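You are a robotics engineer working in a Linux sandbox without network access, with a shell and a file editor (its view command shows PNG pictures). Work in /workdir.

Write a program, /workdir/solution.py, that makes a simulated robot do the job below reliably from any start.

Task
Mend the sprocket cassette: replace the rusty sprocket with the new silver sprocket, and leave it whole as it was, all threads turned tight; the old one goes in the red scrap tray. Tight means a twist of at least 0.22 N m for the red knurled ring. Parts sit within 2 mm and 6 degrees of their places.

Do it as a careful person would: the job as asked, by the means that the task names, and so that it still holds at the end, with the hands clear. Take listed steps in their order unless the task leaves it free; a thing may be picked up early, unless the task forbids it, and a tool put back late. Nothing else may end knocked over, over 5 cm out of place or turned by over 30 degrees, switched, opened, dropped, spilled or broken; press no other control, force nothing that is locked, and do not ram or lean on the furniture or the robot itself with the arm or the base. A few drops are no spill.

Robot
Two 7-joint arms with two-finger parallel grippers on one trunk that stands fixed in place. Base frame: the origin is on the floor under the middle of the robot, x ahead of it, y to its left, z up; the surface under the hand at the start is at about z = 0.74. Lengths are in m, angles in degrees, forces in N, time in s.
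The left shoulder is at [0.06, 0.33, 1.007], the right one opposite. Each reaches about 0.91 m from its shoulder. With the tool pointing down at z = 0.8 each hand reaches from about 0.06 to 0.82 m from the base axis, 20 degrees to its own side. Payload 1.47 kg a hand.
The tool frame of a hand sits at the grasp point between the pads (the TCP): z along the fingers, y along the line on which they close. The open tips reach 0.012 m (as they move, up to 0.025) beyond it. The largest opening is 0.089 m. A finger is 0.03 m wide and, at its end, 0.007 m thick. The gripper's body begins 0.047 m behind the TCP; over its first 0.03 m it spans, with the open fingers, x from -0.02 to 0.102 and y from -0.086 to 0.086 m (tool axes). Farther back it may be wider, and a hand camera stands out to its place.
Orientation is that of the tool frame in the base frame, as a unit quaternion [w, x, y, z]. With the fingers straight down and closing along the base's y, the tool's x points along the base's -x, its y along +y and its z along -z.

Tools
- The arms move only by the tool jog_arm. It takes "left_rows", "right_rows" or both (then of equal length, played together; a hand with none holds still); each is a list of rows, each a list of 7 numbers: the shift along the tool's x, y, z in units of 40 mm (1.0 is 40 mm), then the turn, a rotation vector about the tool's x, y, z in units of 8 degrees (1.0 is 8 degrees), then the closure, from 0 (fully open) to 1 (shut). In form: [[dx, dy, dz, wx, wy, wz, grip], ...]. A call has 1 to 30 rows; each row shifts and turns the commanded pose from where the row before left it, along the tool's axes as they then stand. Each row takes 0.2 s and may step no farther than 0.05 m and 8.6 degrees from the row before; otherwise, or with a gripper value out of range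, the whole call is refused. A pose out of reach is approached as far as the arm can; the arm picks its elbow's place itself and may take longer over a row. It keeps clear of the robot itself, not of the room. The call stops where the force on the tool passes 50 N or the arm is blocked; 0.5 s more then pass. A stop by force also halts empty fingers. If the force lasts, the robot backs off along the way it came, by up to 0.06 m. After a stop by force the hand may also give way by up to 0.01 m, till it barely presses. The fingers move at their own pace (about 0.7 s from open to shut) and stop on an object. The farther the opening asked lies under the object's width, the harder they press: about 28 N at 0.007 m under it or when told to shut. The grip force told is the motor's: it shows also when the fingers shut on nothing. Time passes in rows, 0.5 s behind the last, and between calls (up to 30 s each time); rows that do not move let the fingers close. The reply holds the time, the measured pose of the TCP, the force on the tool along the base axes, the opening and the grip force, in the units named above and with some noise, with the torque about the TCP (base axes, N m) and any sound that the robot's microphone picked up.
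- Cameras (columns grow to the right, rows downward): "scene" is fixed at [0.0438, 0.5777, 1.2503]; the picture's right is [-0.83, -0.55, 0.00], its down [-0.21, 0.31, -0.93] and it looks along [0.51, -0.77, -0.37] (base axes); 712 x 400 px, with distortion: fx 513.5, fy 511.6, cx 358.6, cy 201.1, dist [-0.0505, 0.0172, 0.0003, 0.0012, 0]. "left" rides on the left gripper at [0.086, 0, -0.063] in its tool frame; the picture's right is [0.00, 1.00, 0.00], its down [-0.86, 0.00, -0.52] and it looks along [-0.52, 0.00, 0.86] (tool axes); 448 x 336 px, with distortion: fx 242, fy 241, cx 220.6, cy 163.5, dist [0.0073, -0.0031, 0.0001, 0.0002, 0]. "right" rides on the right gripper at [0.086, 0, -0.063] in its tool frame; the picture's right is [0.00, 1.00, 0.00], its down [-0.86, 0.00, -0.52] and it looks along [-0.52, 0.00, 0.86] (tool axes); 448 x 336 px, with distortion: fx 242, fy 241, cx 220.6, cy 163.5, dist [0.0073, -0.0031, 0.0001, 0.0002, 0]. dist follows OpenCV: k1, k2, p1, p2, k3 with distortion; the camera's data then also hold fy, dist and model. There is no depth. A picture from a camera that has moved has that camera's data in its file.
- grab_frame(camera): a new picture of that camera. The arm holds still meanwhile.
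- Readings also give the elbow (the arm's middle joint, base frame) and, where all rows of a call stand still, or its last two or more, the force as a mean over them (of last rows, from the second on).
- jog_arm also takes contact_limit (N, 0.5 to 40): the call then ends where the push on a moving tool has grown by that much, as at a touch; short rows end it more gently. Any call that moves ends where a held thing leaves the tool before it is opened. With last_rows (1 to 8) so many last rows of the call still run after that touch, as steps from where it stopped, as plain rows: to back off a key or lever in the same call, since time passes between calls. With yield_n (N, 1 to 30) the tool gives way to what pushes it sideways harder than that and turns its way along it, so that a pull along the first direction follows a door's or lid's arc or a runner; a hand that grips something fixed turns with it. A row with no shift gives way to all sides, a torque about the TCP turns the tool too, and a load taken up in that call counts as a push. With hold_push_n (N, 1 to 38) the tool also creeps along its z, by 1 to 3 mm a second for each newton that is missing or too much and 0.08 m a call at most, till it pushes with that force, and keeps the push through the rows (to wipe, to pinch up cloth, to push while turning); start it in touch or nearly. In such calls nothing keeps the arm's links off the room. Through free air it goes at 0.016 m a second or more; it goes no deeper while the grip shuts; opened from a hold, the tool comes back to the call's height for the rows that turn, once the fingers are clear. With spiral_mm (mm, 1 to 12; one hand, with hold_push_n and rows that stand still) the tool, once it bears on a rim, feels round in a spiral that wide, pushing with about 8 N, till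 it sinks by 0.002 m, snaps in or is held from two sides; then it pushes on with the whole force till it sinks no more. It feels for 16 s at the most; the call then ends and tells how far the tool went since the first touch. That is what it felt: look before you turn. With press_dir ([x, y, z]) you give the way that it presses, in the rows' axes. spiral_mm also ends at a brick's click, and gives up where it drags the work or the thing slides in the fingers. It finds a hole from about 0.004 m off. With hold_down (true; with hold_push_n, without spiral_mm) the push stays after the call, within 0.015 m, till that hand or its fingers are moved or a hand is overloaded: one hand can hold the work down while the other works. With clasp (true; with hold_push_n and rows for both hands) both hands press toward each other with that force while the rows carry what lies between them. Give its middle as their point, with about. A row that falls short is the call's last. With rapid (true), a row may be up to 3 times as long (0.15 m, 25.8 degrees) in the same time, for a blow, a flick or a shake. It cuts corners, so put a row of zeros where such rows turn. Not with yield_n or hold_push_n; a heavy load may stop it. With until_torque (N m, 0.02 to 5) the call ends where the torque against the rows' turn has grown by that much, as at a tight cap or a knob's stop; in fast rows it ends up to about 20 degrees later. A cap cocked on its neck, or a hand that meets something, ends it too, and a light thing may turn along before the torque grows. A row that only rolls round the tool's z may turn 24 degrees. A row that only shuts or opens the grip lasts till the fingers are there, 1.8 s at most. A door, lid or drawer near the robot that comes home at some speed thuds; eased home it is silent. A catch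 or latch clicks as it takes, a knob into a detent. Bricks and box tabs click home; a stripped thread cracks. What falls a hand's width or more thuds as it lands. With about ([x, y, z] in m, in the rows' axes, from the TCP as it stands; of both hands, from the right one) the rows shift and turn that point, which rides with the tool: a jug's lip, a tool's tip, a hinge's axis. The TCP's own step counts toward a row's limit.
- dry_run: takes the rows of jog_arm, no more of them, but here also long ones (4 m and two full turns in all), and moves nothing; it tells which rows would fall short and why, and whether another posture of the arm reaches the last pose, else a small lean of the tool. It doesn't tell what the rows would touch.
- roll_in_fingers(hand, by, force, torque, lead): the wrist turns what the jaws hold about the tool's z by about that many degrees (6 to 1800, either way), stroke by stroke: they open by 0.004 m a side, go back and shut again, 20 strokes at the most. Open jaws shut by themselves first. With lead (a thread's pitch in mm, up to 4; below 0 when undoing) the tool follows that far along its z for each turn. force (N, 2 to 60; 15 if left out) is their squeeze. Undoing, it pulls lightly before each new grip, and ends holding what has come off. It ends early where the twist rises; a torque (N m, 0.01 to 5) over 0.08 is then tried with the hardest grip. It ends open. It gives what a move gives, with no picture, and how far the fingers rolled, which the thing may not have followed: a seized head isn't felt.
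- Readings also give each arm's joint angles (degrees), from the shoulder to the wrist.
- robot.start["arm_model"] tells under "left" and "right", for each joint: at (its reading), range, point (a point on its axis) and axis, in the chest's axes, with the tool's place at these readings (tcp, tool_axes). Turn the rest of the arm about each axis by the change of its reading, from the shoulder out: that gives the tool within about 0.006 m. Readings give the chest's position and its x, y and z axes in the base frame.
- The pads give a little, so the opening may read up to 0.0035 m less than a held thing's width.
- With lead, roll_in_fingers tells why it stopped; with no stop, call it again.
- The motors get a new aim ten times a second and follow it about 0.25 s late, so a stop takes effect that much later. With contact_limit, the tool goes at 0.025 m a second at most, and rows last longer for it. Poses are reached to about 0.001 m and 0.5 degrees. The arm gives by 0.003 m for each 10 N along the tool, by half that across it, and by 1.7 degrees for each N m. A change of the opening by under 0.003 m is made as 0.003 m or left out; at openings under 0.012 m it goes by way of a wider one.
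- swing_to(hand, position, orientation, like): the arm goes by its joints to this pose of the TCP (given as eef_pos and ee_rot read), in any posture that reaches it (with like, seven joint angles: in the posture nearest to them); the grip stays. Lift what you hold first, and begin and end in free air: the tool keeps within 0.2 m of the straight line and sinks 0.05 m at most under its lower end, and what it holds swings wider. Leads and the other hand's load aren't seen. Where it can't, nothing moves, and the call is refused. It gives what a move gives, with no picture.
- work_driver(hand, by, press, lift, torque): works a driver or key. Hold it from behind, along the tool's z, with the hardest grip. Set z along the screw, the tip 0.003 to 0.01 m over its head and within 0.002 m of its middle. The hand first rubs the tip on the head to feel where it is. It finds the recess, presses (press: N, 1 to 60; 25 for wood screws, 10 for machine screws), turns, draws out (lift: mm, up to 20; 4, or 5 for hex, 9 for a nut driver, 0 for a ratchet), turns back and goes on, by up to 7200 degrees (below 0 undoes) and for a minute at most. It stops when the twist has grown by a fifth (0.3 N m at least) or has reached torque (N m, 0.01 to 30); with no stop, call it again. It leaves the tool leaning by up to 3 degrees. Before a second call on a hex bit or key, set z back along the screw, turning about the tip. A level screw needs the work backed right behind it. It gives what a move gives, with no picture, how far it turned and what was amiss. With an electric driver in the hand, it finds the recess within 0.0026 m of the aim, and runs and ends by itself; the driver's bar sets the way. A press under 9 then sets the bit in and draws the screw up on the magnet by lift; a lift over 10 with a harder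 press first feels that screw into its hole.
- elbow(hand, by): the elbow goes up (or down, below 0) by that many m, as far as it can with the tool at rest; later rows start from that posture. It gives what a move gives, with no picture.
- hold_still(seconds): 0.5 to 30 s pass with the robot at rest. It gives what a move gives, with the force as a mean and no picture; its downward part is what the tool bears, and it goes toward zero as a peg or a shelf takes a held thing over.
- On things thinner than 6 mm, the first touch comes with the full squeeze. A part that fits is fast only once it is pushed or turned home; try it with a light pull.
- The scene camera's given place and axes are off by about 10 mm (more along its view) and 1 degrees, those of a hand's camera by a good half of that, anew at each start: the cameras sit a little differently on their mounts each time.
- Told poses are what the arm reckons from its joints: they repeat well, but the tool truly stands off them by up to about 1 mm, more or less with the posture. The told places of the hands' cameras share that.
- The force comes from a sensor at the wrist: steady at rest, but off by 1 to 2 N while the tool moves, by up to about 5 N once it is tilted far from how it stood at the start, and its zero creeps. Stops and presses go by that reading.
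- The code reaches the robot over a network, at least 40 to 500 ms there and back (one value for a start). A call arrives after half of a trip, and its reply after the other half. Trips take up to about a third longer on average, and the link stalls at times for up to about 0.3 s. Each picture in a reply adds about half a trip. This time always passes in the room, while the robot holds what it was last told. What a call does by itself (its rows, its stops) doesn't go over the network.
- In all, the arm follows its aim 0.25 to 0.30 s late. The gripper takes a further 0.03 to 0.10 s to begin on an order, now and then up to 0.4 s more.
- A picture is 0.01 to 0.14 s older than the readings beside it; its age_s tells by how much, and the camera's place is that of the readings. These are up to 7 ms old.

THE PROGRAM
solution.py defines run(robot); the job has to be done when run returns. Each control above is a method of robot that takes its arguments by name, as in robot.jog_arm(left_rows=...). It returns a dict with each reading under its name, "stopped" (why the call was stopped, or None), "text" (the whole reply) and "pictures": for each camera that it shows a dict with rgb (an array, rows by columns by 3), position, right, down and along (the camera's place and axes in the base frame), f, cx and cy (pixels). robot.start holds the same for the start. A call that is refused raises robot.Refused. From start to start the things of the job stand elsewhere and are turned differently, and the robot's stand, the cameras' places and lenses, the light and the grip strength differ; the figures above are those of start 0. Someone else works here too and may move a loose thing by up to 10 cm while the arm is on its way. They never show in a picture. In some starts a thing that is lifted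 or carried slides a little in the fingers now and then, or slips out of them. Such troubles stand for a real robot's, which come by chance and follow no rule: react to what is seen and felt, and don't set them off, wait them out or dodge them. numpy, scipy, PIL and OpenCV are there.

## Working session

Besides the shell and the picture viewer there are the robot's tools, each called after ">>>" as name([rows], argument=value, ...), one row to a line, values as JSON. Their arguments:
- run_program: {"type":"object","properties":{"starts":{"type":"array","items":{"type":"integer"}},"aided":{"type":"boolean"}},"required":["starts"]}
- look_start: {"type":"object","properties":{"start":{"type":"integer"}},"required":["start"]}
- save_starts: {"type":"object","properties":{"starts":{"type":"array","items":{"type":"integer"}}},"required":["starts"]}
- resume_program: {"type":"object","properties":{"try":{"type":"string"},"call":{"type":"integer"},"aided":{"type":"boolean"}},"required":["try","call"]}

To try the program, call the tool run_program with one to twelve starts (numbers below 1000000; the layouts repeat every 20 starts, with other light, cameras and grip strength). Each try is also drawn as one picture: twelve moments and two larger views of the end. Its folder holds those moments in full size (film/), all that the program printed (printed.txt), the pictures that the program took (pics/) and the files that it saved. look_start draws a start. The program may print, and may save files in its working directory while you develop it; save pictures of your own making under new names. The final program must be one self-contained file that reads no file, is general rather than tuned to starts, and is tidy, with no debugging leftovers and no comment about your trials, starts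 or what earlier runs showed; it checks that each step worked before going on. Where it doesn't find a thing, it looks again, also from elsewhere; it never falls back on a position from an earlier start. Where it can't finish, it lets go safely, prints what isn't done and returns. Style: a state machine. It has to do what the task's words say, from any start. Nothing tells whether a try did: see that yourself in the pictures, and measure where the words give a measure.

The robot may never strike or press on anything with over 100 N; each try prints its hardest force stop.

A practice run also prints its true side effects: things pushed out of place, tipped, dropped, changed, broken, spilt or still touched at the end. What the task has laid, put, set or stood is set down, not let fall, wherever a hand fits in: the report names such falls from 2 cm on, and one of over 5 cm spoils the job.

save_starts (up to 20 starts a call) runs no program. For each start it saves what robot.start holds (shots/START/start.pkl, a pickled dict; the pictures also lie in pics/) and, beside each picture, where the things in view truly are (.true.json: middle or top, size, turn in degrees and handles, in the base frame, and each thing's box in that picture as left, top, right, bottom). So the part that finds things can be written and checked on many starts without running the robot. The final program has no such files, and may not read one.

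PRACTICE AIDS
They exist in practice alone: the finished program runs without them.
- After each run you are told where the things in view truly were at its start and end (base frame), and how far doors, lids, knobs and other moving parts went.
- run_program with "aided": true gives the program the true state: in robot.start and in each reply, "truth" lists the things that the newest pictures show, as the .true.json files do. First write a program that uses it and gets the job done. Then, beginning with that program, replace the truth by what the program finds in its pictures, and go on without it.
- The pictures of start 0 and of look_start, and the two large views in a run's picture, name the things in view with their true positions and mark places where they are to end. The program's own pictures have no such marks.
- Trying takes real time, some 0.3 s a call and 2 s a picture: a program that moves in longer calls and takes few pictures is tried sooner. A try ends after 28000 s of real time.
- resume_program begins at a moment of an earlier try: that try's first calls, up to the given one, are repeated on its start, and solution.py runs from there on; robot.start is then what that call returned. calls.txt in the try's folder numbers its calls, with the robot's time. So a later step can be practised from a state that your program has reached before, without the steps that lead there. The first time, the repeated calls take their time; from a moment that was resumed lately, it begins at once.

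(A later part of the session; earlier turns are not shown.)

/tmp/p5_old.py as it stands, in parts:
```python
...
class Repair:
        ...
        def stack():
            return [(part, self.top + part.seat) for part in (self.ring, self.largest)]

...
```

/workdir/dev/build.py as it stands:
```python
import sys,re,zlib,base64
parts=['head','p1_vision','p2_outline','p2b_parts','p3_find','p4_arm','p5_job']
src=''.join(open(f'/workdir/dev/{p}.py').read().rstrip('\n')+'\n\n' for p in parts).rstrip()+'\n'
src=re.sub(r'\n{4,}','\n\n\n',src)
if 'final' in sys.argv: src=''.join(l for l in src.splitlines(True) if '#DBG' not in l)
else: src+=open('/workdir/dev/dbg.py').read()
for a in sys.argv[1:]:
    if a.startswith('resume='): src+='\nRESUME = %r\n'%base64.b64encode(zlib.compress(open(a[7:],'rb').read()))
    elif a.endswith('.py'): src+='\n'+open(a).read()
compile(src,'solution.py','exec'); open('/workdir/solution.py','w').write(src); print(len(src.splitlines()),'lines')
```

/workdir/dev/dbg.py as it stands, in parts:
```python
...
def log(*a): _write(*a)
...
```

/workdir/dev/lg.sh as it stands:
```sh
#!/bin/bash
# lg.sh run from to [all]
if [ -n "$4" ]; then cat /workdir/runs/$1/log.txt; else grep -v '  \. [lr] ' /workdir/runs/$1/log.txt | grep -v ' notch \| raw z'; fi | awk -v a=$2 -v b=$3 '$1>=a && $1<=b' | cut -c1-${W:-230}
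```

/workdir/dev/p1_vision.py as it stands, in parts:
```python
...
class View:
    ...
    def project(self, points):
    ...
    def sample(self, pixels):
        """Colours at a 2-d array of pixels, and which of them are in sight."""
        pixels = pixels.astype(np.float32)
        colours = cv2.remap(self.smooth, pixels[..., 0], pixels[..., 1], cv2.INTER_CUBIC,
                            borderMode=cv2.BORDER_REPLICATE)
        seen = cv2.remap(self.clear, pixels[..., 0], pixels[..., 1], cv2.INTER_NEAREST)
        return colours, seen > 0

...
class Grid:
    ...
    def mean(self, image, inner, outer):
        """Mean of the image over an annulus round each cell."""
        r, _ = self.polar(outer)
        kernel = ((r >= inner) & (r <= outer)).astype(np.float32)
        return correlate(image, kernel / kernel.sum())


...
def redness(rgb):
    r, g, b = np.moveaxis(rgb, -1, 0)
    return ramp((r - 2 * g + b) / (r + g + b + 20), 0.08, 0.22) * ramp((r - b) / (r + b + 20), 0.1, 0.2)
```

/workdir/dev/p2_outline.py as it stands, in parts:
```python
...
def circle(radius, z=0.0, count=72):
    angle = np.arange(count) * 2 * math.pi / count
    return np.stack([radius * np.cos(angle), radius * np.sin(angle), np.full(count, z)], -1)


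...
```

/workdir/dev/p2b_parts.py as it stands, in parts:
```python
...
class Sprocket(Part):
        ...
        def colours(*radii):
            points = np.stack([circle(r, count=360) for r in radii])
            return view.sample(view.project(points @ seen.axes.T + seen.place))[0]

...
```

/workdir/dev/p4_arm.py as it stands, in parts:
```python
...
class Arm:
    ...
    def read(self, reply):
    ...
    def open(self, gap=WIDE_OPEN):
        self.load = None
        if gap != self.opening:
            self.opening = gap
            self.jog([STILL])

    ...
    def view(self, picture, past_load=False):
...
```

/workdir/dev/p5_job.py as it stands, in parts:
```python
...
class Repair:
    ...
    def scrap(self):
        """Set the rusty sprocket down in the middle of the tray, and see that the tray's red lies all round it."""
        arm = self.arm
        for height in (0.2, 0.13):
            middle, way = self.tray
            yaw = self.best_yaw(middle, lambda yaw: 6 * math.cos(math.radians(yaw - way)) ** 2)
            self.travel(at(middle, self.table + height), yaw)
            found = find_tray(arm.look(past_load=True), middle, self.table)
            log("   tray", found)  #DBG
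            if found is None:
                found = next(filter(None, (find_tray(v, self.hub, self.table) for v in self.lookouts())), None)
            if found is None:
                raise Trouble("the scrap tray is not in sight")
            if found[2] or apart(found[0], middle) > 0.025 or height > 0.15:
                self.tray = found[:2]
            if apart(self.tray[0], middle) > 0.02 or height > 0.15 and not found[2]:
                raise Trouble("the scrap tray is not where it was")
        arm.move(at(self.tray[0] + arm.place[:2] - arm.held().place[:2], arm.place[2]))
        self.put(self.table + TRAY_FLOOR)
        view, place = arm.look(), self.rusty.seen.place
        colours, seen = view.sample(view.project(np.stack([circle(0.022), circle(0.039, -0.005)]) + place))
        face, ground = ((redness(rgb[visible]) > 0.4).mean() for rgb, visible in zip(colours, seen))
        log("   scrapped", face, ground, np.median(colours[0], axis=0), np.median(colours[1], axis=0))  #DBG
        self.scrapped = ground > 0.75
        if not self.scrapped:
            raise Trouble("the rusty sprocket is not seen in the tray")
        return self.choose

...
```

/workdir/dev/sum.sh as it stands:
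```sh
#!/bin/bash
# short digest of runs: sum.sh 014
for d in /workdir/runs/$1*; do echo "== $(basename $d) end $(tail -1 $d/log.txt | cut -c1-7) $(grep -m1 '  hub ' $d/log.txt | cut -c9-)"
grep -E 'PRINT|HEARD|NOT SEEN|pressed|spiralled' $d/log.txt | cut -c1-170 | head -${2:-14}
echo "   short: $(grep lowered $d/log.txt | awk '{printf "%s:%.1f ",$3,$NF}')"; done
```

```bash
cd /workdir; for s in 22 24 30; do echo == $s; grep -E "calibrated|seated|scrapped|  seen |in hand|aim error|swing refused|roll_in" runs/017_start$s/log.txt | cut -c1-215; done
```

```text
== 22
  20.1    calibrated [0.66 -0.5185 -0.117 -2.76 2.08 -12.27 -0.6421 0.1675] 12 [1.60 0.7 1.10 0.5 0.4 1.10 0.3 1.30 0.4 1.70 1.20 1.70]
  33.0    calibrated [0.6606 -0.5187 -0.1169 -2.76 2.41 -12.83 -0.6395 0.1675] 12 [1.60 0.7 1.10 0.5 0.4 1.10 0.3 1.30 0.4 1.70 1.20 1.70]
 149.8    in hand red ring offset [-1.06 -0.1862 13.09] deep 2.86 moved [-0.1741 -0.6613 0.0682] 0.008 tilt 0.6329 q 0.8588 at [0.5806 0.0793 0.9339]
 158.1    in hand red ring offset [-1.65 0.2961 13.24] deep 2.71 moved [-0.2225 0.731 -0.1563] 0.0674 tilt 0.4936 q 0.8148 at [0.4441 0.0184 0.8526]
 182.0    in hand black sprocket offset [0.2455 -0.3485 18.42] deep -0.0846 moved [-0.0391 -0.6625 -0.1029] 30.08 tilt 0.5156 q 0.81 at [0.5803 0.0816 0.9228]
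 186.1    in hand black sprocket offset [0.0067 0.2418 18.43] deep -0.0901 moved [0.0544 0.6344 -0.0074] 0.1272 tilt 0.6254 q 0.8228 at [0.4445 0.146 0.8465]
 211.3    in hand gold sprocket offset [0.3319 0.3871 17.84] deep -0.2282 moved [-0.5306 0.0996 -0.0222] -119.87 tilt 0.4125 q 0.748 at [0.5793 0.0823 0.924]
 215.7    in hand gold sprocket offset [-0.3879 0.4338 17.79] deep -0.1755 moved [0.4357 0.5752 0.0481] 0.0373 tilt 0.2956 q 0.7936 at [0.4355 0.2381 0.8473]
 243.7    in hand rusty sprocket offset [0.0207 0.165 16.58] deep 0.3305 moved [-0.4497 -0.0631 -0.0141] 1.49 tilt 0.693 q 0.9818 at [0.5793 0.0814 0.9255]
 258.1    scrapped 0. 1.00 [96.13 59.96 43.35] [134.93 49.11 45.07]
 266.6    seen silver sprocket [544.03 234.78 768.91] -98.69 0.6618 0.9492 yaw 53.49 281.31 crowded [0. 0. 0.]
 291.3    in hand silver sprocket offset [-1.09 -0.0233 16.61] deep 0.2256 moved [-0.1078 -0.9155 0.0651] -0.0915 tilt 0.8429 q 0.9604 at [0.5435 0.2336 0.8129]
 295.2    in hand silver sprocket offset [-1.20 -0.0911 15.20] deep 1.63 moved [-0.0234 -0.1313 1.41] 0.1555 tilt 2.70 q 0.962 at [0.5805 0.0798 0.9277]
 298.7    aim error [-0.212 0.0611 -0.3442] 0.0716
 315.9    seated silver sprocket [[-0.0925 -0.0132 0.2599] 0.3024 0.8977]
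 320.8    seen gold sprocket [435.50 236.53 745.81] -90.96 0.1216 0.9786 yaw 296.97 289.04 crowded [0. 0. 0.]
 335.3    in hand gold sprocket offset [-0.8457 -0.2318 17.91] deep -0.2951 moved [-0.7128 -0.6126 -0.1936] 0.0023 tilt 0.5001 q 0.9028 at [0.4346 0.2361 0.7875]
 339.8    in hand gold sprocket offset [-0.4341 0.0155 17.88] deep -0.2667 moved [0.0905 0.4717 0.0268] 0.1547 tilt 0.8515 q 0.8661 at [0.5788 0.0806 0.9269]
 343.4    aim error [-0.1703 0.3166 -0.3263] 0.0299
 354.8    seated gold sprocket [[0.6373 -0.3815 -0.6498] 0.571 0.8133]
 366.0    seen black sprocket [444.87 144.72 744.76] 7.33 0.4725 0.9111 yaw 9.06 7.33 crowded [0. 0. 0.]
 379.1    in hand black sprocket offset [-0.0518 0.2227 18.35] deep -0.011 moved [0.3485 0.2931 -0.1322] -0.0954 tilt 0.2314 q 0.8001 at [0.4441 0.1446 0.7871]
 383.2    in hand black sprocket offset [-0.2855 0.1596 18.33] deep 0.0121 moved [0.2343 0.0604 0.0231] -0.0902 tilt 0.4553 q 0.7841 at [0.5799 0.0817 0.9264]
 386.5    aim error [-0.8666 -0.1999 1.23] -0.0007
 398.1    seated black sprocket [[-0.13 0.3664 -0.5039] 0.1349 0.8524]
 402.0    seen red ring [444.43 17.66 751.74] 0.0264 0.0999 0.9486 yaw -0.2292 -0.0932 crowded [0. 0. 0.]
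 415.5    in hand red ring offset [0.0617 0.2014 16.32] deep -0.3673 moved [0.3092 -0.0844 -0.1619] 0.015 tilt 0.328 q 0.8443 at [0.443 0.0176 0.7976]
 419.6    in hand red ring offset [0.0972 0.1857 16.27] deep -0.3196 moved [-0.0283 -0.0269 0.0476] 0.0715 tilt 0.7702 q 0.7586 at [0.5809 0.0808 0.9282]
 422.9    aim error [0.2123 -0.8386 0.2857] -0.1324
 433.7    seated red ring [[0.342 0.0218 -0.4197] 0.561 0.7713]
 551.9       . l #333 roll_in_fingers [579.40 81.20 914.30] 147.73 off [-1.00 -0.2 0.1] J [38 23 -15 96 6 61 -11] F [-0.3 0.2 0.] T [-0.02 -0.04 0.] gap 59.20 0.1 STOP fingers rolled: 36.0 | strokes: 2 | stopped: th
== 24
  21.3    calibrated [0.0755 -0.1647 0.0561 1.95 0.1893 1.58 0.539 0.4] 12 [0.5 0.5 0.3 0.4 0.5 1.20 0.7 1.10 0.5 0.7 0.8 0.9]
  35.0    calibrated [0.0755 -0.1647 0.0562 1.95 0.1576 1.64 0.5392 0.4002] 12 [0.5 0.5 0.3 0.4 0.5 1.20 0.7 1.10 0.5 0.7 0.8 0.9]
 152.1    in hand red ring offset [-1.44 -0.2843 12.94] deep 3.00 moved [-0.0448 -0.9183 0.5162] 0.001 tilt 0.4779 q 0.8925 at [0.4793 0.0778 0.9332]
 156.2    in hand red ring offset [-1.40 0.0394 12.25] deep 3.70 moved [0.3061 0.1168 0.6943] 0.0053 tilt 0.5699 q 0.8938 at [0.3598 0.1714 0.8535]
 187.1    in hand black sprocket offset [-0.275 0.4435 19.06] deep -0.7216 moved [-0.2824 0.3242 -0.0088] 150.21 tilt 0.2209 q 0.8418 at [0.4792 0.0813 0.9226]
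 191.6    in hand black sprocket offset [-0.1438 0.3733 19.10] deep -0.7656 moved [-0.0563 -0.1377 -0.0442] -0.079 tilt 0.4841 q 0.8479 at [0.4793 -0.1307 0.8463]
 218.0    in hand gold sprocket offset [0.6262 0.2313 17.52] deep 0.0976 moved [-0.615 -0.0416 0.0127] -119.98 tilt 0.1644 q 0.8782 at [0.4788 0.0807 0.9231]
 222.5    in hand gold sprocket offset [0.1764 0.0466 17.45] deep 0.1613 moved [0.4829 0.0582 0.0618] -0.053 tilt 0.3191 q 0.9117 at [0.3629 0.265 0.8477]
 249.6    in hand rusty sprocket offset [0.0698 0.094 17.49] deep -0.5713 moved [-0.2534 0.1068 0.0664] 1.33 tilt 0.4424 q 0.9243 at [0.4792 0.0811 0.9243]
 263.8    scrapped 0. 1.00 [96.73 59.71 44.49] [124.78 48.47 44.78]
 277.5    seen silver sprocket [462.69 230.78 768.53] -101.91 0.2565 0.981 yaw 309.18 278.09 crowded [0. 0. 0.]
 296.6    in hand silver sprocket offset [-0.5399 -0.0602 16.75] deep 0.0848 moved [-0.1179 -0.2769 -0.1327] 0.2665 tilt 0.2198 q 0.992 at [0.4626 0.231 0.8123]
 300.8    in hand silver sprocket offset [-0.5212 -0.0766 16.89] deep -0.055 moved [-0.0219 0.013 -0.1396] -0.081 tilt 0.159 q 0.924 at [0.4782 0.0792 0.9256]
 304.5    aim error [-0.7938 -0.4239 -1.13] -0.3678
 319.3    seated silver sprocket [[0.449 -0.1841 0.099] 0.2445 0.9052]
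 324.3    seen gold sprocket [362.50 264.88 744.70] -90.79 0.2283 1.00 yaw 292.68 289.21 crowded [0. 0. 0.]
 339.4    in hand gold sprocket offset [-0.0764 -0.1177 17.59] deep 0.0268 moved [0.4343 -0.2677 -0.0683] -0.0366 tilt 0.8144 q 0.9768 at [0.3623 0.265 0.7875]
 344.1    in hand gold sprocket offset [-0.2825 -0.0048 17.57] deep 0.0447 moved [0.1755 -0.1563 0.0183] 0.1148 tilt 1.32 q 0.9081 at [0.4796 0.08 0.9263]
 347.8    aim error [0.0916 -0.0753 0.3923] -0.1078
 359.9    seated gold sprocket [[0.4336 -0.8165 -0.2885] 0.2864 0.9006]
 364.8    seen black sprocket [479.64 -130.74 744.71] 149.67 0.2305 0.9066 yaw 275.27 9.67 crowded [0. 0.1 0.]
 391.3    in hand black sprocket offset [0.1245 0.2171 18.63] deep -0.2946 moved [-0.1027 0.8875 -0.0149] -0.0186 tilt 0.1133 q 0.8003 at [0.4789 -0.1303 0.7861]
 396.0    in hand black sprocket offset [-0.3261 -0.0603 18.61] deep -0.2735 moved [0.4912 -0.1971 0.0198] 0.0316 tilt 0.1568 q 0.898 at [0.4788 0.0811 0.9248]
 399.5    aim error [0.0324 -0.0107 0.6489] -0.2191
 411.1    seated black sprocket [[-0.1636 0.1509 0.1991] 0.2353 0.9113]
 415.1    seen red ring [359.28 171.58 752.28] 0.0401 0.6737 0.9758 yaw 7.45 7.11 crowded [0. 0. 0.]
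 429.0    in hand red ring offset [-0.9091 0.0981 16.36] deep -0.4113 moved [0.1341 0.6193 0.0154] 0.0239 tilt 0.63 q 0.9208 at [0.3594 0.1717 0.7971]
 433.2    in hand red ring offset [-0.9318 0.6454 16.24] deep -0.2865 moved [-0.1104 0.5366 0.1244] -0.0029 tilt 0.7525 q 0.8537 at [0.4787 0.0803 0.9276]
 436.8    aim error [-1.36 -0.0529 0.1259] -0.3617
 451.2    seated red ring [[-0.1457 -0.3676 0.2395] 0.6984 0.7502]
 573.5       . l #337 roll_in_fingers [479.30 80.60 913.80] 145.56 off [0. -0. 0.3] J [16 7 15 118 -2 55 -2] F [0.1 -0.2 0.1] T [0.03 0.02 -0.01] gap 58.50 0.1 STOP fingers rolled: 1.0 | strokes: 2 | stopped: the tw
== 30
  22.5    calibrated [0.4056 -0.5481 0.0559 -3.38 -6.34 -4.57 -1.19 -1.02] 12 [2.10 2.00 0.6 1.00 0.5 1.00 1.30 0.3 0.5 0.9 1.10 0.9]
  35.7    calibrated [0.4059 -0.5476 0.0554 -3.38 -5.75 -5.53 -1.19 -1.03] 12 [2.10 2.00 0.6 1.00 0.5 1.00 1.30 0.3 0.5 0.9 1.10 0.9]
 157.1    in hand red ring offset [-2.56 0.2663 13.50] deep 2.45 moved [1.83 -0.2838 0.1697] 0.017 tilt 0.4071 q 0.8067 at [0.6327 -0.0207 0.9344]
 170.2    in hand red ring offset [-2.44 -0.098 13.40] deep 2.55 moved [0.3489 -0.1622 0.0935] 0.0347 tilt 0.7999 q 0.8273 at [0.5178 -0.1172 0.8521]
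 202.3    in hand black sprocket offset [-1.06 0.1187 18.36] deep -0.0244 moved [0.253 -0.4999 0.0373] -90.19 tilt 0.3228 q 0.7727 at [0.6302 -0.0202 0.9232]
 206.5    in hand black sprocket offset [-1.41 0.5062 18.24] deep 0.1034 moved [0.5186 0.0718 0.126] 0.1336 tilt 0.041 q 0.7076 at [0.4941 0.0434 0.8479]
 233.1    in hand gold sprocket offset [-0.1732 0.7949 17.23] deep 0.3878 moved [0.3834 -0.1354 0.0712] -119.90 tilt 1.12 q 0.759 at [0.6304 -0.0196 0.9243]
 237.4    in hand gold sprocket offset [-1.02 0.5649 17.13] deep 0.4801 moved [0.4242 -0.766 0.0962] 0.0964 tilt 0.8395 q 0.8274 at [0.4669 -0.0446 0.8479]
 265.4    in hand rusty sprocket offset [-0.049 0.105 17.27] deep -0.3521 moved [-0.4566 -0.0687 -0.0035] 1.44 tilt 0.8472 q 0.8332 at [0.6292 -0.0192 0.9254]
 280.8    scrapped 0. 1.00 [117.14 72.84 52.09] [154.38 58.37 52.52]
 292.2    seen silver sprocket [600.00 127.25 770.33] -100.08 0.1415 0.9851 yaw -36.47 -40.08 crowded [0. 0. 0.]
 307.5    in hand silver sprocket offset [-0.0598 0.1692 16.23] deep 0.5982 moved [-0.2706 -0.2383 0.0836] 0.169 tilt 1.27 q 0.9337 at [0.5993 0.1271 0.8143]
 311.8    in hand silver sprocket offset [-0.4737 0.4585 16.20] deep 0.6301 moved [0.5031 0.0443 0.0322] 0.1063 tilt 0.6653 q 0.9036 at [0.6298 -0.0201 0.9281]
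 315.6    aim error [-0.7289 -0.239 -0.9344] 0.1594
 350.2    seated silver sprocket [[0.328 0.2126 0.9813] 0.0695 0.8817]
 354.9    seen gold sprocket [467.62 -42.63 745.50] -85.51 0.252 0.8428 yaw -1.83 -5.51 crowded [0. 0. 0.]
 387.7    seen gold sprocket [466.69 -46.77 745.71] -85.41 0.3103 0.7764 yaw -2.29 -5.41 crowded [0. 0. 0.]
 403.1    in hand gold sprocket offset [-0.8881 0.2924 17.20] deep 0.4092 moved [0.2495 0.0859 0.0925] -0.1131 tilt 0.3187 q 0.7807 at [0.4668 -0.0476 0.789]
 407.4    in hand gold sprocket offset [-1.20 0.1464 17.18] deep 0.4337 moved [0.2784 -0.1955 0.0238] -0.0788 tilt 0.3478 q 0.8516 at [0.6304 -0.0215 0.9264]
 411.1    aim error [0.1344 0.0476 1.19] -0.2054
 424.1    seated gold sprocket [[0.6565 0.4575 0.2592] 0.4702 0.7992]
 428.4    seen black sprocket [494.69 44.26 745.72] -89.89 0.7493 0.8718 yaw -8.26 -9.89 crowded [0. 0. 0.]
 442.5    in hand black sprocket offset [0.719 0.3165 18.70] deep -0.3628 moved [-0.2519 -0.2594 -0.0409] 0.0572 tilt 0.2997 q 0.8123 at [0.494 0.0437 0.7871]
 446.7    in hand black sprocket offset [0.63 0.3175 18.74] deep -0.3991 moved [0.088 -0.0142 -0.0359] -0.0067 tilt 0.2428 q 0.8315 at [0.6296 -0.0197 0.9256]
 450.3    aim error [0.2646 -0.9784 -0.7697] 0.0421
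 462.5    seated black sprocket [[0.6238 -0.1617 -0.311] 0.38 0.8114]
 474.3    seen red ring [518.90 -118.00 752.55] 0.026 0.1187 0.9859 yaw -300.00 -300.20 crowded [0. 0. 0.]
 488.7    in hand red ring offset [-0.0963 0.0631 16.16] deep -0.2146 moved [-0.0486 0.6906 -0.0064] 0.0065 tilt 0.2552 q 0.8057 at [0.5186 -0.1182 0.797]
 492.9    in hand red ring offset [0.9283 -0.3706 16.24] deep -0.294 moved [0.1214 -1.11 -0.0814] 0.0176 tilt 0.9894 q 0.7002 at [0.6301 -0.0202 0.9286]
 496.6    aim error [0.0244 0.0063 -0.2746] -0.4096
 507.8    seated red ring [[-0.1117 -0.0921 0.1793] 0.2854 0.765]
 628.6       . r #355 roll_in_fingers [630.00 -19.50 915.10] -169.45 off [0.1 0.1 0.4] J [18 40 17 70 -11 71 24] F [0.6 -0.8 -0.2] T [0.12 0.08 -0.01] gap 58.30 0. STOP fingers rolled: 10.0 | strokes: 2 | stopped: t
```

View /workdir/runs/017_start30/film.png

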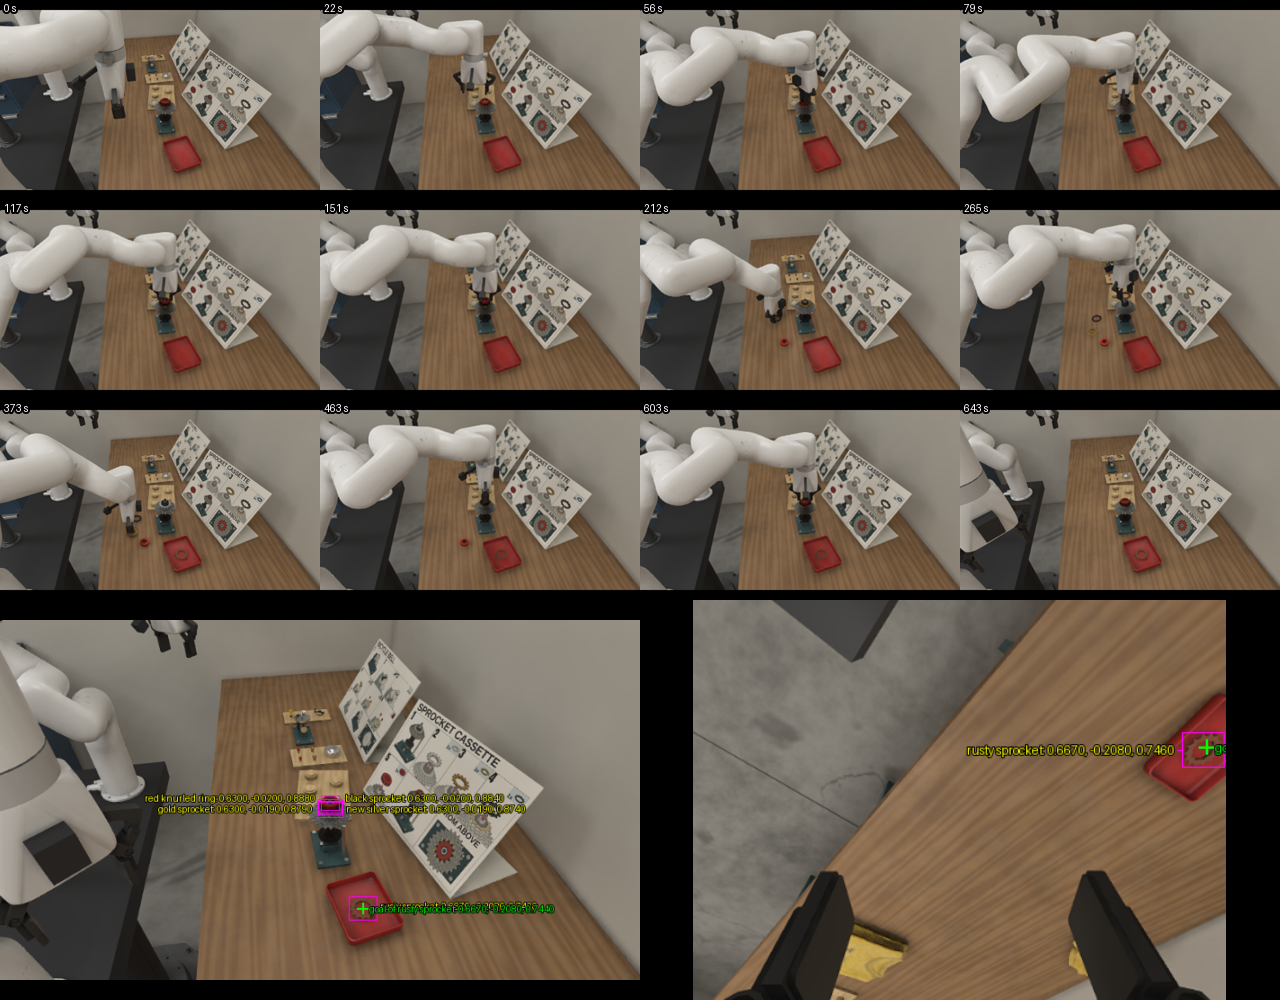

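```bash
cd /workdir/dev; cat > /tmp/sub.py <<'E'
def sub(p, pairs):
    p='/workdir/dev/'+p
    s=open(p).read()
    for a,b in pairs:
        assert s.count(a)==1,(p,a,s.count(a))
        s=s.replace(a,b)
    open(p,'w').write(s)
E
python3 - <<'E'
exec(open('/tmp/sub.py').read())
sub('p5_job.py',[
('''        colours, seen = view.sample(view.project(np.stack([circle(0.022), circle(0.039, -0.005)]) + place))
        face, ground = ((redness(rgb[visible]) > 0.4).mean() for rgb, visible in zip(colours, seen))
        log("   scrapped", face, ground, np.median(colours[0], axis=0), np.median(colours[1], axis=0))  #DBG
        self.scrapped = ground > 0.75
''','''        (face, ground), _ = view.sample(view.project(np.stack([circle(0.022), circle(0.039, -0.005)]) + place))
        paler = np.median(face[:, 1] / (face[:, 0] + 1)) / np.median(ground[:, 1] / (ground[:, 0] + 1))
        log("   scrapped", paler, (redness(ground) > 0.4).mean())  #DBG
        self.scrapped = paler > 1.15 and (redness(ground) > 0.4).mean() > 0.7
'''),
])
E
cd /workdir; python3 dev/build.py
```

```text
1542 lines
```

>>> run_program(starts=[21,28,31,32,33,34,35,37,38,39], aided=true)

```text
start 21: the program ran to its end; ended at 463 s after 275 calls; force stops 0; side effects: none; picture: runs/018_start21/film.png
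truly, at the start (base frame, m): new silver sprocket middle [0.611, 0.237, 0.766], turned -91.0 degrees; gold sprocket middle [0.68, 0.08, 0.879], turned -90.0 degrees; black sprocket middle [0.68, 0.08, 0.884], turned -90.0 degrees; red knurled ring middle [0.68, 0.08, 0.888], turned -90.0 degrees; rusty sprocket middle [0.68, 0.08, 0.874], turned -90.0 degrees; scrap tray top [0.572, -0.088, 0.744], turned -89.0 degrees; red scrap tray middle [0.572, -0.088, 0.752], turned -89.0 degrees
truly, at the end (base frame, m): new silver sprocket middle [0.611, 0.238, 0.766], turned -90.0 degrees; gold sprocket middle [0.629, 0.168, 0.742], turned -148.0 degrees; black sprocket middle [0.503, 0.208, 0.742], turned -90.0 degrees; red knurled ring middle [0.537, 0.122, 0.746], turned -174.0 degrees; rusty sprocket middle [0.68, 0.08, 0.874], turned -90.0 degrees; scrap tray top [0.572, -0.088, 0.744], turned -89.0 degrees
239s the gold sprocket is not where it was seen
258s the gold sprocket is not where it was seen
278s the gold sprocket is not where it was seen
297s the gold sprocket is not where it was seen
317s the gold sprocket is not where it was seen
336s the gold sprocket is not where it was seen
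356s the gold sprocket is not where it was seen
375s the gold sprocket is not where it was seen
394s the gold sprocket is not where it was seen
414s the gold sprocket is not where it was seen
433s the gold sprocket is not where it was seen
453s the gold sprocket is not where it was seen
463s Not done: the rusty sprocket is not in the scrap tray; the silver sprocket is not on the hub; the gold sprocket is not on the hub; the black sprocket is not on the hub; the red ring is not on the hub; the ring is not tightened.

start 28: the program ran to its end; ended at 539 s after 356 calls; force stops 0; side effects: none; picture: runs/018_start28/film.png
truly, at the start (base frame, m): new silver sprocket middle [0.55, 0.197, 0.766], turned -65.0 degrees; gold sprocket middle [0.63, 0.08, 0.879], turned -90.0 degrees; black sprocket middle [0.63, 0.08, 0.884], turned -90.0 degrees; red knurled ring middle [0.63, 0.08, 0.888], turned -90.0 degrees; rusty sprocket middle [0.63, 0.08, 0.874], turned -90.0 degrees; scrap tray top [0.513, -0.037, 0.744], turned -58.0 degrees
truly, at the end (base frame, m): new silver sprocket middle [0.63, 0.08, 0.874], turned -90.0 degrees; gold sprocket middle [0.63, 0.08, 0.879], turned -90.0 degrees; black sprocket middle [0.63, 0.08, 0.884], turned -90.0 degrees; red knurled ring middle [0.63, 0.08, 0.888], turned -162.0 degrees; rusty sprocket middle [0.512, -0.037, 0.746], turned -89.0 degrees; scrap tray top [0.513, -0.037, 0.744], turned -58.0 degrees
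225s the rusty sprocket slipped out of the fingers
539s The cassette is mended and the rusty sprocket lies in the scrap tray.

start 31: the program ran to its end; ended at 617 s after 340 calls; force stops 0; side effects: none; picture: runs/018_start31/film.png
truly, at the start (base frame, m): new silver sprocket middle [0.518, 0.093, 0.766], turned -127.0 degrees; gold sprocket middle [0.68, -0.02, 0.879], turned -90.0 degrees; black sprocket middle [0.68, -0.02, 0.884], turned -90.0 degrees; red knurled ring middle [0.68, -0.02, 0.888], turned -90.0 degrees; rusty sprocket middle [0.68, -0.02, 0.874], turned -90.0 degrees; scrap tray top [0.563, -0.119, 0.744], turned -85.0 degrees; red scrap tray middle [0.563, -0.119, 0.752], turned -85.0 degrees
truly, at the end (base frame, m): new silver sprocket middle [0.68, -0.02, 0.874], turned -90.0 degrees; gold sprocket middle [0.68, -0.02, 0.879], turned -90.0 degrees; black sprocket middle [0.68, -0.02, 0.884], turned -90.0 degrees; red knurled ring middle [0.68, -0.02, 0.888], turned 158.0 degrees; rusty sprocket middle [0.564, -0.117, 0.746], turned -54.0 degrees; scrap tray top [0.563, -0.119, 0.744], turned -85.0 degrees
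617s The cassette is mended and the rusty sprocket lies in the scrap tray.

start 32: the program ran to its end; ended at 541 s after 339 calls; force stops 0; side effects: none; picture: runs/018_start32/film.png
truly, at the start (base frame, m): new silver sprocket middle [0.576, 0.108, 0.766], turned -75.0 degrees; gold sprocket middle [0.63, -0.02, 0.879], turned -90.0 degrees; black sprocket middle [0.63, -0.02, 0.884], turned -90.0 degrees; red knurled ring middle [0.63, -0.02, 0.888], turned -90.0 degrees; rusty sprocket middle [0.63, -0.02, 0.874], turned -90.0 degrees; scrap tray top [0.671, -0.222, 0.744], turned -78.0 degrees
truly, at the end (base frame, m): new silver sprocket middle [0.63, -0.02, 0.874], turned -90.0 degrees; gold sprocket middle [0.63, -0.02, 0.879], turned -90.0 degrees; black sprocket middle [0.63, -0.02, 0.884], turned -90.0 degrees; red knurled ring middle [0.63, -0.02, 0.888], turned -69.0 degrees; rusty sprocket middle [0.671, -0.222, 0.746], turned -67.0 degrees; scrap tray top [0.671, -0.222, 0.744], turned -78.0 degrees
540s The cassette is mended and the rusty sprocket lies in the scrap tray.

start 33: the program ran to its end; ended at 589 s after 339 calls; force stops 0; side effects: none; picture: runs/018_start33/film.png
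truly, at the start (base frame, m): new silver sprocket middle [0.419, 0.074, 0.766], turned -113.0 degrees; gold sprocket middle [0.58, -0.02, 0.879], turned -90.0 degrees; black sprocket middle [0.58, -0.02, 0.884], turned -90.0 degrees; red knurled ring middle [0.58, -0.02, 0.888], turned -90.0 degrees; rusty sprocket middle [0.58, -0.02, 0.874], turned -90.0 degrees; scrap tray top [0.562, -0.241, 0.744], turned -119.0 degrees; sprocket board middle [0.484, 0.128, 0.754], turned -113.0 degrees
truly, at the end (base frame, m): new silver sprocket middle [0.58, -0.019, 0.874], turned -90.0 degrees; gold sprocket middle [0.58, -0.02, 0.879], turned -90.0 degrees; black sprocket middle [0.58, -0.02, 0.884], turned -90.0 degrees; red knurled ring middle [0.58, -0.02, 0.888], turned -161.0 degrees; rusty sprocket middle [0.558, -0.238, 0.746], turned -89.0 degrees; scrap tray top [0.562, -0.241, 0.744], turned -119.0 degrees; red peg cap middle [0.555, 0.42, 0.763], turned -90.0 degrees; red peg cap middle [0.555, 0.368, 0.763], turned -90.0 degrees
589s The cassette is mended and the rusty sprocket lies in the scrap tray.

start 34: the program ran to its end; ended at 609 s after 352 calls; force stops 0; side effects: none; picture: runs/018_start34/film.png
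truly, at the start (base frame, m): new silver sprocket middle [0.403, 0.174, 0.766], turned -97.0 degrees; gold sprocket middle [0.48, 0.03, 0.879], turned -90.0 degrees; black sprocket middle [0.48, 0.03, 0.884], turned -90.0 degrees; red knurled ring middle [0.48, 0.03, 0.888], turned -90.0 degrees; rusty sprocket middle [0.48, 0.03, 0.874], turned -90.0 degrees; scrap tray top [0.488, -0.172, 0.744], turned -97.0 degrees; red scrap tray middle [0.488, -0.172, 0.752], turned -97.0 degrees; sprocket board middle [0.45, 0.245, 0.754], turned -97.0 degrees
truly, at the end (base frame, m): new silver sprocket middle [0.48, 0.03, 0.874], turned -90.0 degrees; gold sprocket middle [0.48, 0.03, 0.879], turned -90.0 degrees; black sprocket middle [0.48, 0.03, 0.884], turned -90.0 degrees; red knurled ring middle [0.48, 0.03, 0.888], turned 179.0 degrees; rusty sprocket middle [0.488, -0.172, 0.746], turned -121.0 degrees; scrap tray top [0.488, -0.172, 0.744], turned -97.0 degrees; sprocket board middle [0.45, 0.245, 0.754], turned -97.0 degrees; dome board middle [0.517, 0.444, 0.752], turned -90.0 degrees; bell dome middle [0.565, 0.444, 0.765], turned -90.0 degrees
384s the black sprocket slipped out of the fingers
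609s The cassette is mended and the rusty sprocket lies in the scrap tray.

start 35: the program ran to its end; ended at 650 s after 333 calls; force stops 0; side effects: none; picture: runs/018_start35/film.png
truly, at the start (base frame, m): new silver sprocket middle [0.528, 0.18, 0.766], turned -100.0 degrees; gold sprocket middle [0.58, 0.03, 0.879], turned -90.0 degrees; black sprocket middle [0.58, 0.03, 0.884], turned -90.0 degrees; red knurled ring middle [0.58, 0.03, 0.888], turned -90.0 degrees; rusty sprocket middle [0.58, 0.03, 0.874], turned -90.0 degrees; scrap tray top [0.484, -0.158, 0.744], turned -66.0 degrees; red scrap tray middle [0.484, -0.158, 0.752], turned -66.0 degrees
truly, at the end (base frame, m): new silver sprocket middle [0.58, 0.03, 0.874], turned -90.0 degrees; gold sprocket middle [0.58, 0.031, 0.879], turned -90.0 degrees; black sprocket middle [0.58, 0.031, 0.884], turned -90.0 degrees; red knurled ring middle [0.58, 0.03, 0.888], turned -166.0 degrees; rusty sprocket middle [0.485, -0.158, 0.746], turned -114.0 degrees; scrap tray top [0.484, -0.158, 0.744], turned -66.0 degrees
650s The cassette is mended and the rusty sprocket lies in the scrap tray.

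start 37: the program ran to its end; ended at 619 s after 354 calls; force stops 0; side effects: none; picture: runs/018_start37/film.png
truly, at the start (base frame, m): new silver sprocket middle [0.396, 0.207, 0.766], turned -78.0 degrees; gold sprocket middle [0.48, 0.08, 0.879], turned -90.0 degrees; black sprocket middle [0.48, 0.08, 0.884], turned -90.0 degrees; red knurled ring middle [0.48, 0.08, 0.888], turned -90.0 degrees; rusty sprocket middle [0.48, 0.08, 0.874], turned -90.0 degrees; scrap tray top [0.485, -0.144, 0.744], turned -86.0 degrees; sprocket board middle [0.418, 0.289, 0.754], turned -78.0 degrees; red peg cap middle [0.455, 0.468, 0.763], turned -90.0 degrees; brass striker ring middle [0.501, 0.468, 0.763], turned -90.0 degrees; red scrap tray middle [0.485, -0.144, 0.752], turned -86.0 degrees
truly, at the end (base frame, m): new silver sprocket middle [0.48, 0.08, 0.874], turned -90.0 degrees; gold sprocket middle [0.48, 0.081, 0.879], turned -90.0 degrees; black sprocket middle [0.48, 0.08, 0.884], turned -90.0 degrees; red knurled ring middle [0.48, 0.08, 0.888], turned -9.0 degrees; rusty sprocket middle [0.485, -0.143, 0.746], turned -115.0 degrees; scrap tray top [0.485, -0.144, 0.744], turned -86.0 degrees; sprocket board middle [0.418, 0.289, 0.754], turned -78.0 degrees; dome board middle [0.517, 0.494, 0.752], turned -90.0 degrees
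583s the ring is not tight yet
619s The cassette is mended and the rusty sprocket lies in the scrap tray.

start 38: the program ran to its end; ended at 664 s after 384 calls; force stops 0; side effects: none; picture: runs/018_start38/film.png
truly, at the start (base frame, m): new silver sprocket middle [0.569, 0.181, 0.766], turned -71.0 degrees; gold sprocket middle [0.63, 0.08, 0.879], turned -90.0 degrees; black sprocket middle [0.63, 0.08, 0.884], turned -90.0 degrees; red knurled ring middle [0.63, 0.08, 0.888], turned -90.0 degrees; rusty sprocket middle [0.63, 0.08, 0.874], turned -90.0 degrees; scrap tray top [0.666, -0.111, 0.744], turned -73.0 degrees
truly, at the end (base frame, m): new silver sprocket middle [0.63, 0.08, 0.874], turned -90.0 degrees; gold sprocket middle [0.63, 0.08, 0.879], turned -90.0 degrees; black sprocket middle [0.63, 0.08, 0.884], turned -90.0 degrees; red knurled ring middle [0.63, 0.08, 0.888], turned -5.0 degrees; rusty sprocket middle [0.665, -0.111, 0.746], turned -95.0 degrees; scrap tray top [0.666, -0.111, 0.744], turned -73.0 degrees
664s The cassette is mended and the rusty sprocket lies in the scrap tray.

start 39: the program ran to its end; ended at 519 s after 333 calls; force stops 0; side effects: none; picture: runs/018_start39/film.png
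truly, at the start (base frame, m): new silver sprocket middle [0.439, 0.056, 0.766], turned -82.0 degrees; gold sprocket middle [0.53, -0.07, 0.879], turned -90.0 degrees; black sprocket middle [0.53, -0.07, 0.884], turned -90.0 degrees; red knurled ring middle [0.53, -0.07, 0.888], turned -90.0 degrees; rusty sprocket middle [0.53, -0.07, 0.874], turned -90.0 degrees; scrap tray top [0.546, -0.23, 0.744], turned -84.0 degrees; red scrap tray middle [0.546, -0.23, 0.752], turned -84.0 degrees; sprocket board middle [0.467, 0.136, 0.754], turned -82.0 degrees
truly, at the end (base frame, m): new silver sprocket middle [0.53, -0.069, 0.874], turned -90.0 degrees; gold sprocket middle [0.53, -0.07, 0.879], turned -90.0 degrees; black sprocket middle [0.53, -0.07, 0.884], turned -90.0 degrees; red knurled ring middle [0.53, -0.07, 0.888], turned 155.0 degrees; rusty sprocket middle [0.546, -0.229, 0.746], turned -75.0 degrees; scrap tray top [0.546, -0.23, 0.744], turned -84.0 degrees; red peg cap middle [0.505, 0.37, 0.763], turned -90.0 degrees; red peg cap middle [0.505, 0.318, 0.763], turned -90.0 degrees; brass striker ring middle [0.551, 0.37, 0.763], turned -90.0 degrees; brass striker ring middle [0.551, 0.318, 0.763], turned -90.0 degrees
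518s The cassette is mended and the rusty sprocket lies in the scrap tray.
```

```bash
cd /workdir; dev/sum.sh 018 6; W=260 dev/lg.sh 018_start21 195 260 all
```

```text
== 018_start21 end  462.8    hub [679.71 79.99] top 894.64 phase -0.0542
 189.2 HEARD heard: thud
 238.6 PRINT the gold sprocket is not where it was seen
 258.1 PRINT the gold sprocket is not where it was seen
 277.6 PRINT the gold sprocket is not where it was seen
 297.1 PRINT the gold sprocket is not where it was seen
 316.9 PRINT the gold sprocket is not where it was seen
   short: 
== 018_start28 end  539.2    hub [629.87 80.11] top 894.53 phase -0.142
 225.1 HEARD stopped in row 6 (left hand): the held thing left the tool; the commanded pose is now the measured one
 225.1 PRINT the rusty sprocket slipped out of the fingers
 335.5    pressed 0.2595
 539.2 PRINT The cassette is mended and the rusty sprocket lies in the scrap tray.
   short: silver:2.3 silver:0.1 gold:7.6 gold:4.2 gold:3.4 black:-0.5 red:0.2 
== 018_start31 end  616.8    hub [680.69 -20.21] top 896.23 phase -0.0923
 616.8 PRINT The cassette is mended and the rusty sprocket lies in the scrap tray.
   short: silver:8.2 silver:-0.0 gold:-0.1 black:3.9 black:-0.2 red:-0.7 
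== 018_start32 end  540.5    hub [630.12 -19.22] top 895.05 phase 0.1542
 540.5 PRINT The cassette is mended and the rusty sprocket lies in the scrap tray.
   short: silver:7.7 silver:3.9 silver:0.1 gold:-0.1 black:-0.1 red:-0.3 
== 018_start33 end  588.6    hub [579.66 -19.83] top 895.05 phase -0.0559
 588.6 PRINT The cassette is mended and the rusty sprocket lies in the scrap tray.
   short: silver:0.2 gold:8.6 gold:7.3 gold:2.2 gold:0.1 black:-0.2 red:0.0 
== 018_start34 end  609.0    hub [479.92 30.68] top 894.34 phase -0.111
 384.4 HEARD stopped in row 5 (left hand): the held thing left the tool; the commanded pose is now the measured one
 384.4 PRINT the black sprocket slipped out of the fingers
 609.0 PRINT The cassette is mended and the rusty sprocket lies in the scrap tray.
   short: silver:0.6 gold:-0.0 black:-0.2 red:-0.4 
== 018_start35 end  649.9    hub [580.06 30.27] top 894.75 phase -0.1621
 649.9 PRINT The cassette is mended and the rusty sprocket lies in the scrap tray.
   short: silver:12.4 silver:1.1 silver:0.2 gold:2.7 gold:0.2 black:-0.0 red:0.1 
== 018_start37 end  618.9    hub [480.19 79.95] top 895.05 phase -0.0958
 302.1    pressed 6.00
 321.0    spiralled 0.1959 [-0.0128 -0.668]
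 409.5    pressed 1.04
 583.3 PRINT the ring is not tight yet
 618.9 PRINT The cassette is mended and the rusty sprocket lies in the scrap tray.
   short: silver:10.8 silver:10.3 gold:2.1 gold:0.6 black:1.0 black:2.1 red:0.9 
== 018_start38 end  663.8    hub [630.40 80.94] top 895.03 phase 0.0856
 378.3    pressed 7.80
 397.0    spiralled 0.8105 [0.5216 -1.49]
 663.8 PRINT The cassette is mended and the rusty sprocket lies in the scrap tray.
   short: silver:12.7 silver:11.3 silver:11.4 gold:-0.5 black:-0.2 red:0.1 
== 018_start39 end  518.5    hub [530.24 -69.00] top 895.35 phase -0.0756
 518.5 PRINT The cassette is mended and the rusty sprocket lies in the scrap tray.
   short: silver:11.5 silver:0.7 gold:0.3 black:-0.2 red:1.1 red:0.1 
 195.8       . l #114 1 [503.20 207.70 763.00] 39.77 off [-0.1 0. 0.] J [13 19 2 131 -2 31 -124] F [0.3 0. 0.2] T [-0.01 0.05 0.02] gap 60.90 0.1  
 197.9       . l #115 7 [502.80 207.70 815.10] 39.88 off [-0.5 -0.1 0.1] J [12 12 3 130 0 38 -125] F [0.3 0.1 -0.2] T [-0.03 0.04 0.02] gap 60.90 0.  
 197.9 STATE pull gold sprocket #115
 199.7       . l #116 5 [503.10 208.30 941.20] 39.77 off [-0.2 0.5 0.6] J [12 0 3 122 0 58 -125] F [0.1 0.3 -0.2] T [-0.05 0.01 0.02] gap 60.90 0.1  
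 202.2       . l #117 9 [679.10 79.90 941.00] 49.54 off [-0.6 -0.1 0.4] J [19 44 5 59 -3 78 -107] F [0. 0.1 -0.5] T [-0.03 0.01 0.02] gap 60.90 0.  
 203.4       . l #118 1 [679.60 80.30 941.30] 50.05 off [-0.1 0.3 0.7] J [19 44 5 59 -3 78 -106] F [0.1 -0.1 -0.4] T [0.02 0.02 0.02] gap 41.60 0.1  
 206.7       . l #119 13 [679.90 80.10 900.60] 50.05 off [0.2 0.1 2.30] J [19 44 5 64 -4 71 -106] F [-0.3 0.3 2.80] T [0. 0.09 0.03] gap 42.00 0.8  
 206.7    touch gold sprocket found-expected -4.72
 207.9       . l #120 2 [679.90 80.10 900.70] 50.05 off [0. 0. -1.90] J [19 45 5 63 -4 72 -106] F [-0.1 0.3 0.8] T [-0.04 0.02 0.02] gap 41.60 0.  
 207.9 STATE note_loss gold sprocket #120
 209.2       . l #121 1 [679.80 80.10 900.50] 50.05 off [-0.1 0. -2.10] J [19 45 5 63 -4 72 -106] F [0. 0.2 -0.2] T [-0.04 -0.01 0.02] gap 88.90 0.  
 209.2       PIC 122 black sprocket [0.503, 0.208, 0.742] y-90.0 t0
 209.2 STATE fetch gold sprocket #123
 211.1       . l #124 3 [679.40 80.10 941.00] 50.05 off [-0.4 0. 0.4] J [19 44 5 58 -4 79 -106] F [-0.2 0.1 0.2] T [-0.03 -0.03 0.02] gap 88.90 0.2  
 212.8       . l #125 5 [679.80 79.40 950.80] 22.84 off [0.1 -0.6 0.2] J [16 45 10 56 -7 80 -132] F [-0.1 0.1 0.1] T [-0.02 -0.01 0.02] gap 88.90 0.1  
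 212.8       PIC 126 
 212.8    on hub None
 215.2       . l #127 6 [579.30 80.90 1020.20] 19.23 off [-0.4 0.8 0.2] J [17 20 11 83 -4 77 -133] F [-0.3 -0.2 -0.3] T [0.02 -0.05 0.02] gap 88.90 0.1  
 215.2       PIC 128 
 222.7       . l #129 swing_to [628.80 167.90 994.70] 307.02 off [0.1 0. 0.1] J [25 24 -12 81 5 75 140] F [0. 0. -0.1] T [0. 0. 0.02] gap 88.90 0.  
 224.0       . l #130 3 [628.80 168.20 939.90] 307.02 off [0.1 0.3 -0.7] J [26 25 -12 88 6 67 139] F [0. 0.1 -0.1] T [-0.03 0. 0.02] gap 88.90 0.1  
 226.0       . l #131 6 [628.90 168.00 814.80] 307.02 off [0.2 0.1 -0.5] J [25 34 -11 97 8 50 138] F [0. 0.4 -0.2] T [-0.06 0.01 0.02] gap 88.90 0.  
 226.0       PIC 132 
 226.0    notch gold sprocket 0.3299 0.3568 yaw -148.19 expected None
 226.0    seen gold sprocket [628.78 167.56 744.94] -148.19 0.2835 0.9949 yaw 307.02 271.81 crowded [0.01 0.18 0.56]
 228.0       . l #133 5 [628.20 167.80 940.10] 307.02 off [-0.5 -0.1 -0.5] J [26 25 -13 89 6 67 139] F [0. 0.1 -0.1] T [-0.03 0. 0.02] gap 88.90 0.1  
 229.9       . l #134 6 [628.80 167.10 940.60] 271.78 off [0. -0.5 -0.] J [22 25 -7 88 3 67 106] F [-0.1 0.1 0.] T [-0.03 -0.01 0.02] gap 88.90 0.1  
 231.9       . l #135 6 [628.90 167.50 814.20] 271.94 off [0.1 -0.1 -0.7] J [22 34 -7 97 5 50 105] F [-0.2 0.1 -0.3] T [-0.02 -0.02 0.02] gap 88.90 0.2  
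 233.2       . l #136 1 [628.90 167.40 814.50] 271.94 off [0.1 -0.2 -0.4] J [22 33 -7 97 5 50 105] F [0. 0.2 0.] T [-0.04 0. 0.02] gap 42.00 0.  
 236.1       . l #137 16 [629.40 167.00 774.90] 271.78 off [0.6 -0.6 13.30] J [21 37 -6 98 6 45 104] F [0. 0.3 0.6] T [-0.06 0.01 0.01] gap 42.00 0. STOP 
 236.1    touch gold sprocket found-expected 6.28
 237.3       . l #138 2 [629.20 167.10 777.10] 271.94 off [-0.2 0.1 0.2] J [22 37 -6 98 5 46 104] F [0.1 0.1 0.2] T [-0.03 0.01 0.02] gap 42.00 0.  
 238.6       . l #139 3 [629.00 166.90 821.20] 271.94 off [-0.4 -0.1 -0.] J [22 33 -7 97 5 51 105] F [0.1 0.4 0.1] T [-0.06 0.02 0.02] gap 42.00 0.1  
 238.6 PRINT the gold sprocket is not where it was seen
 238.6 STATE fetch gold sprocket #139
 240.0       . l #140 1 [629.10 166.90 821.10] 271.94 off [-0.3 -0.1 -0.1] J [22 33 -7 97 5 51 105] F [0.1 0.2 -0.2] T [-0.03 0.01 0.01] gap 88.90 0.  
 241.7       . l #141 4 [628.60 167.00 941.50] 271.94 off [-0.8 0. 0.9] J [22 25 -8 88 4 67 106] F [0. 0.2 0.1] T [-0.04 0. 0.02] gap 88.90 0.1  
 243.6       . l #142 6 [628.20 167.90 940.90] 307.18 off [-0.6 0.3 0.3] J [26 25 -13 88 6 67 139] F [-0.1 0. 0.4] T [-0.01 -0.02 0.02] gap 88.90 0.1  
 245.5       . l #143 6 [628.10 168.10 814.90] 307.18 off [-0.7 0.5 -0.] J [26 34 -12 97 9 50 138] F [0.1 0.2 0.] T [-0.04 0.01 0.02] gap 88.90 0.  
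 245.5       PIC 144 
 245.5    notch gold sprocket 0.3482 0.2402 yaw -148.18 expected -148.19
 245.5    seen gold sprocket [628.61 167.43 744.68] -148.18 0.3341 0.9949 yaw 307.18 271.82 crowded [0. 0.18 0.57]
 247.6       . l #145 5 [627.80 168.20 941.10] 307.18 off [-1.00 0.6 0.5] J [27 25 -14 88 6 67 139] F [-0.1 0.1 0.3] T [-0.03 -0.01 0.02] gap 88.90 0.1  
 249.5       . l #146 6 [628.20 168.30 941.20] 271.94 off [-0.4 0.9 0.6] J [23 25 -8 88 4 67 106] F [-0.2 0. -0.1] T [-0.02 -0.04 0.02] gap 88.90 0.2  
 251.4       . l #147 6 [628.40 168.10 814.30] 272.11 off [-0.2 0.7 -0.4] J [22 33 -8 97 5 50 105] F [0.1 0.1 -0.1] T [-0.03 0.01 0.02] gap 88.90 0.1  
 252.8       . l #148 1 [628.40 168.10 814.60] 272.11 off [-0.2 0.7 -0.1] J [22 33 -8 97 5 50 105] F [0. 0.1 0.] T [-0.02 0. 0.02] gap 42.00 0.1  
 255.7       . l #149 16 [628.20 167.60 775.00] 272.11 off [-0.4 0.2 13.70] J [22 37 -7 98 6 45 104] F [-0.1 -0.2 0.7] T [-0.01 -0.03 0.03] gap 42.00 0. STOP 
 255.7    touch gold sprocket found-expected 6.65
 256.8       . l #150 2 [628.10 167.60 777.60] 271.94 off [-0.1 0. 0.6] J [22 37 -7 98 6 45 104] F [0. 0. 0.] T [-0.02 0. 0.01] gap 42.00 0.1  
 258.1       . l #151 3 [627.80 168.10 821.20] 271.94 off [-0.4 0.5 -0.1] J [23 32 -8 97 6 50 104] F [-0.4 -0.2 0.2] T [0.01 -0.06 0.01] gap 42.00 0.  
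 258.1 PRINT the gold sprocket is not where it was seen
 258.1 STATE fetch gold sprocket #151
 259.5       . l #152 1 [627.80 168.10 821.00] 271.94 off [-0.4 0.5 -0.3] J [23 33 -8 97 6 50 104] F [-0.2 0.2 0.1] T [-0.04 -0.02 0.02] gap 88.90 0.1  
```

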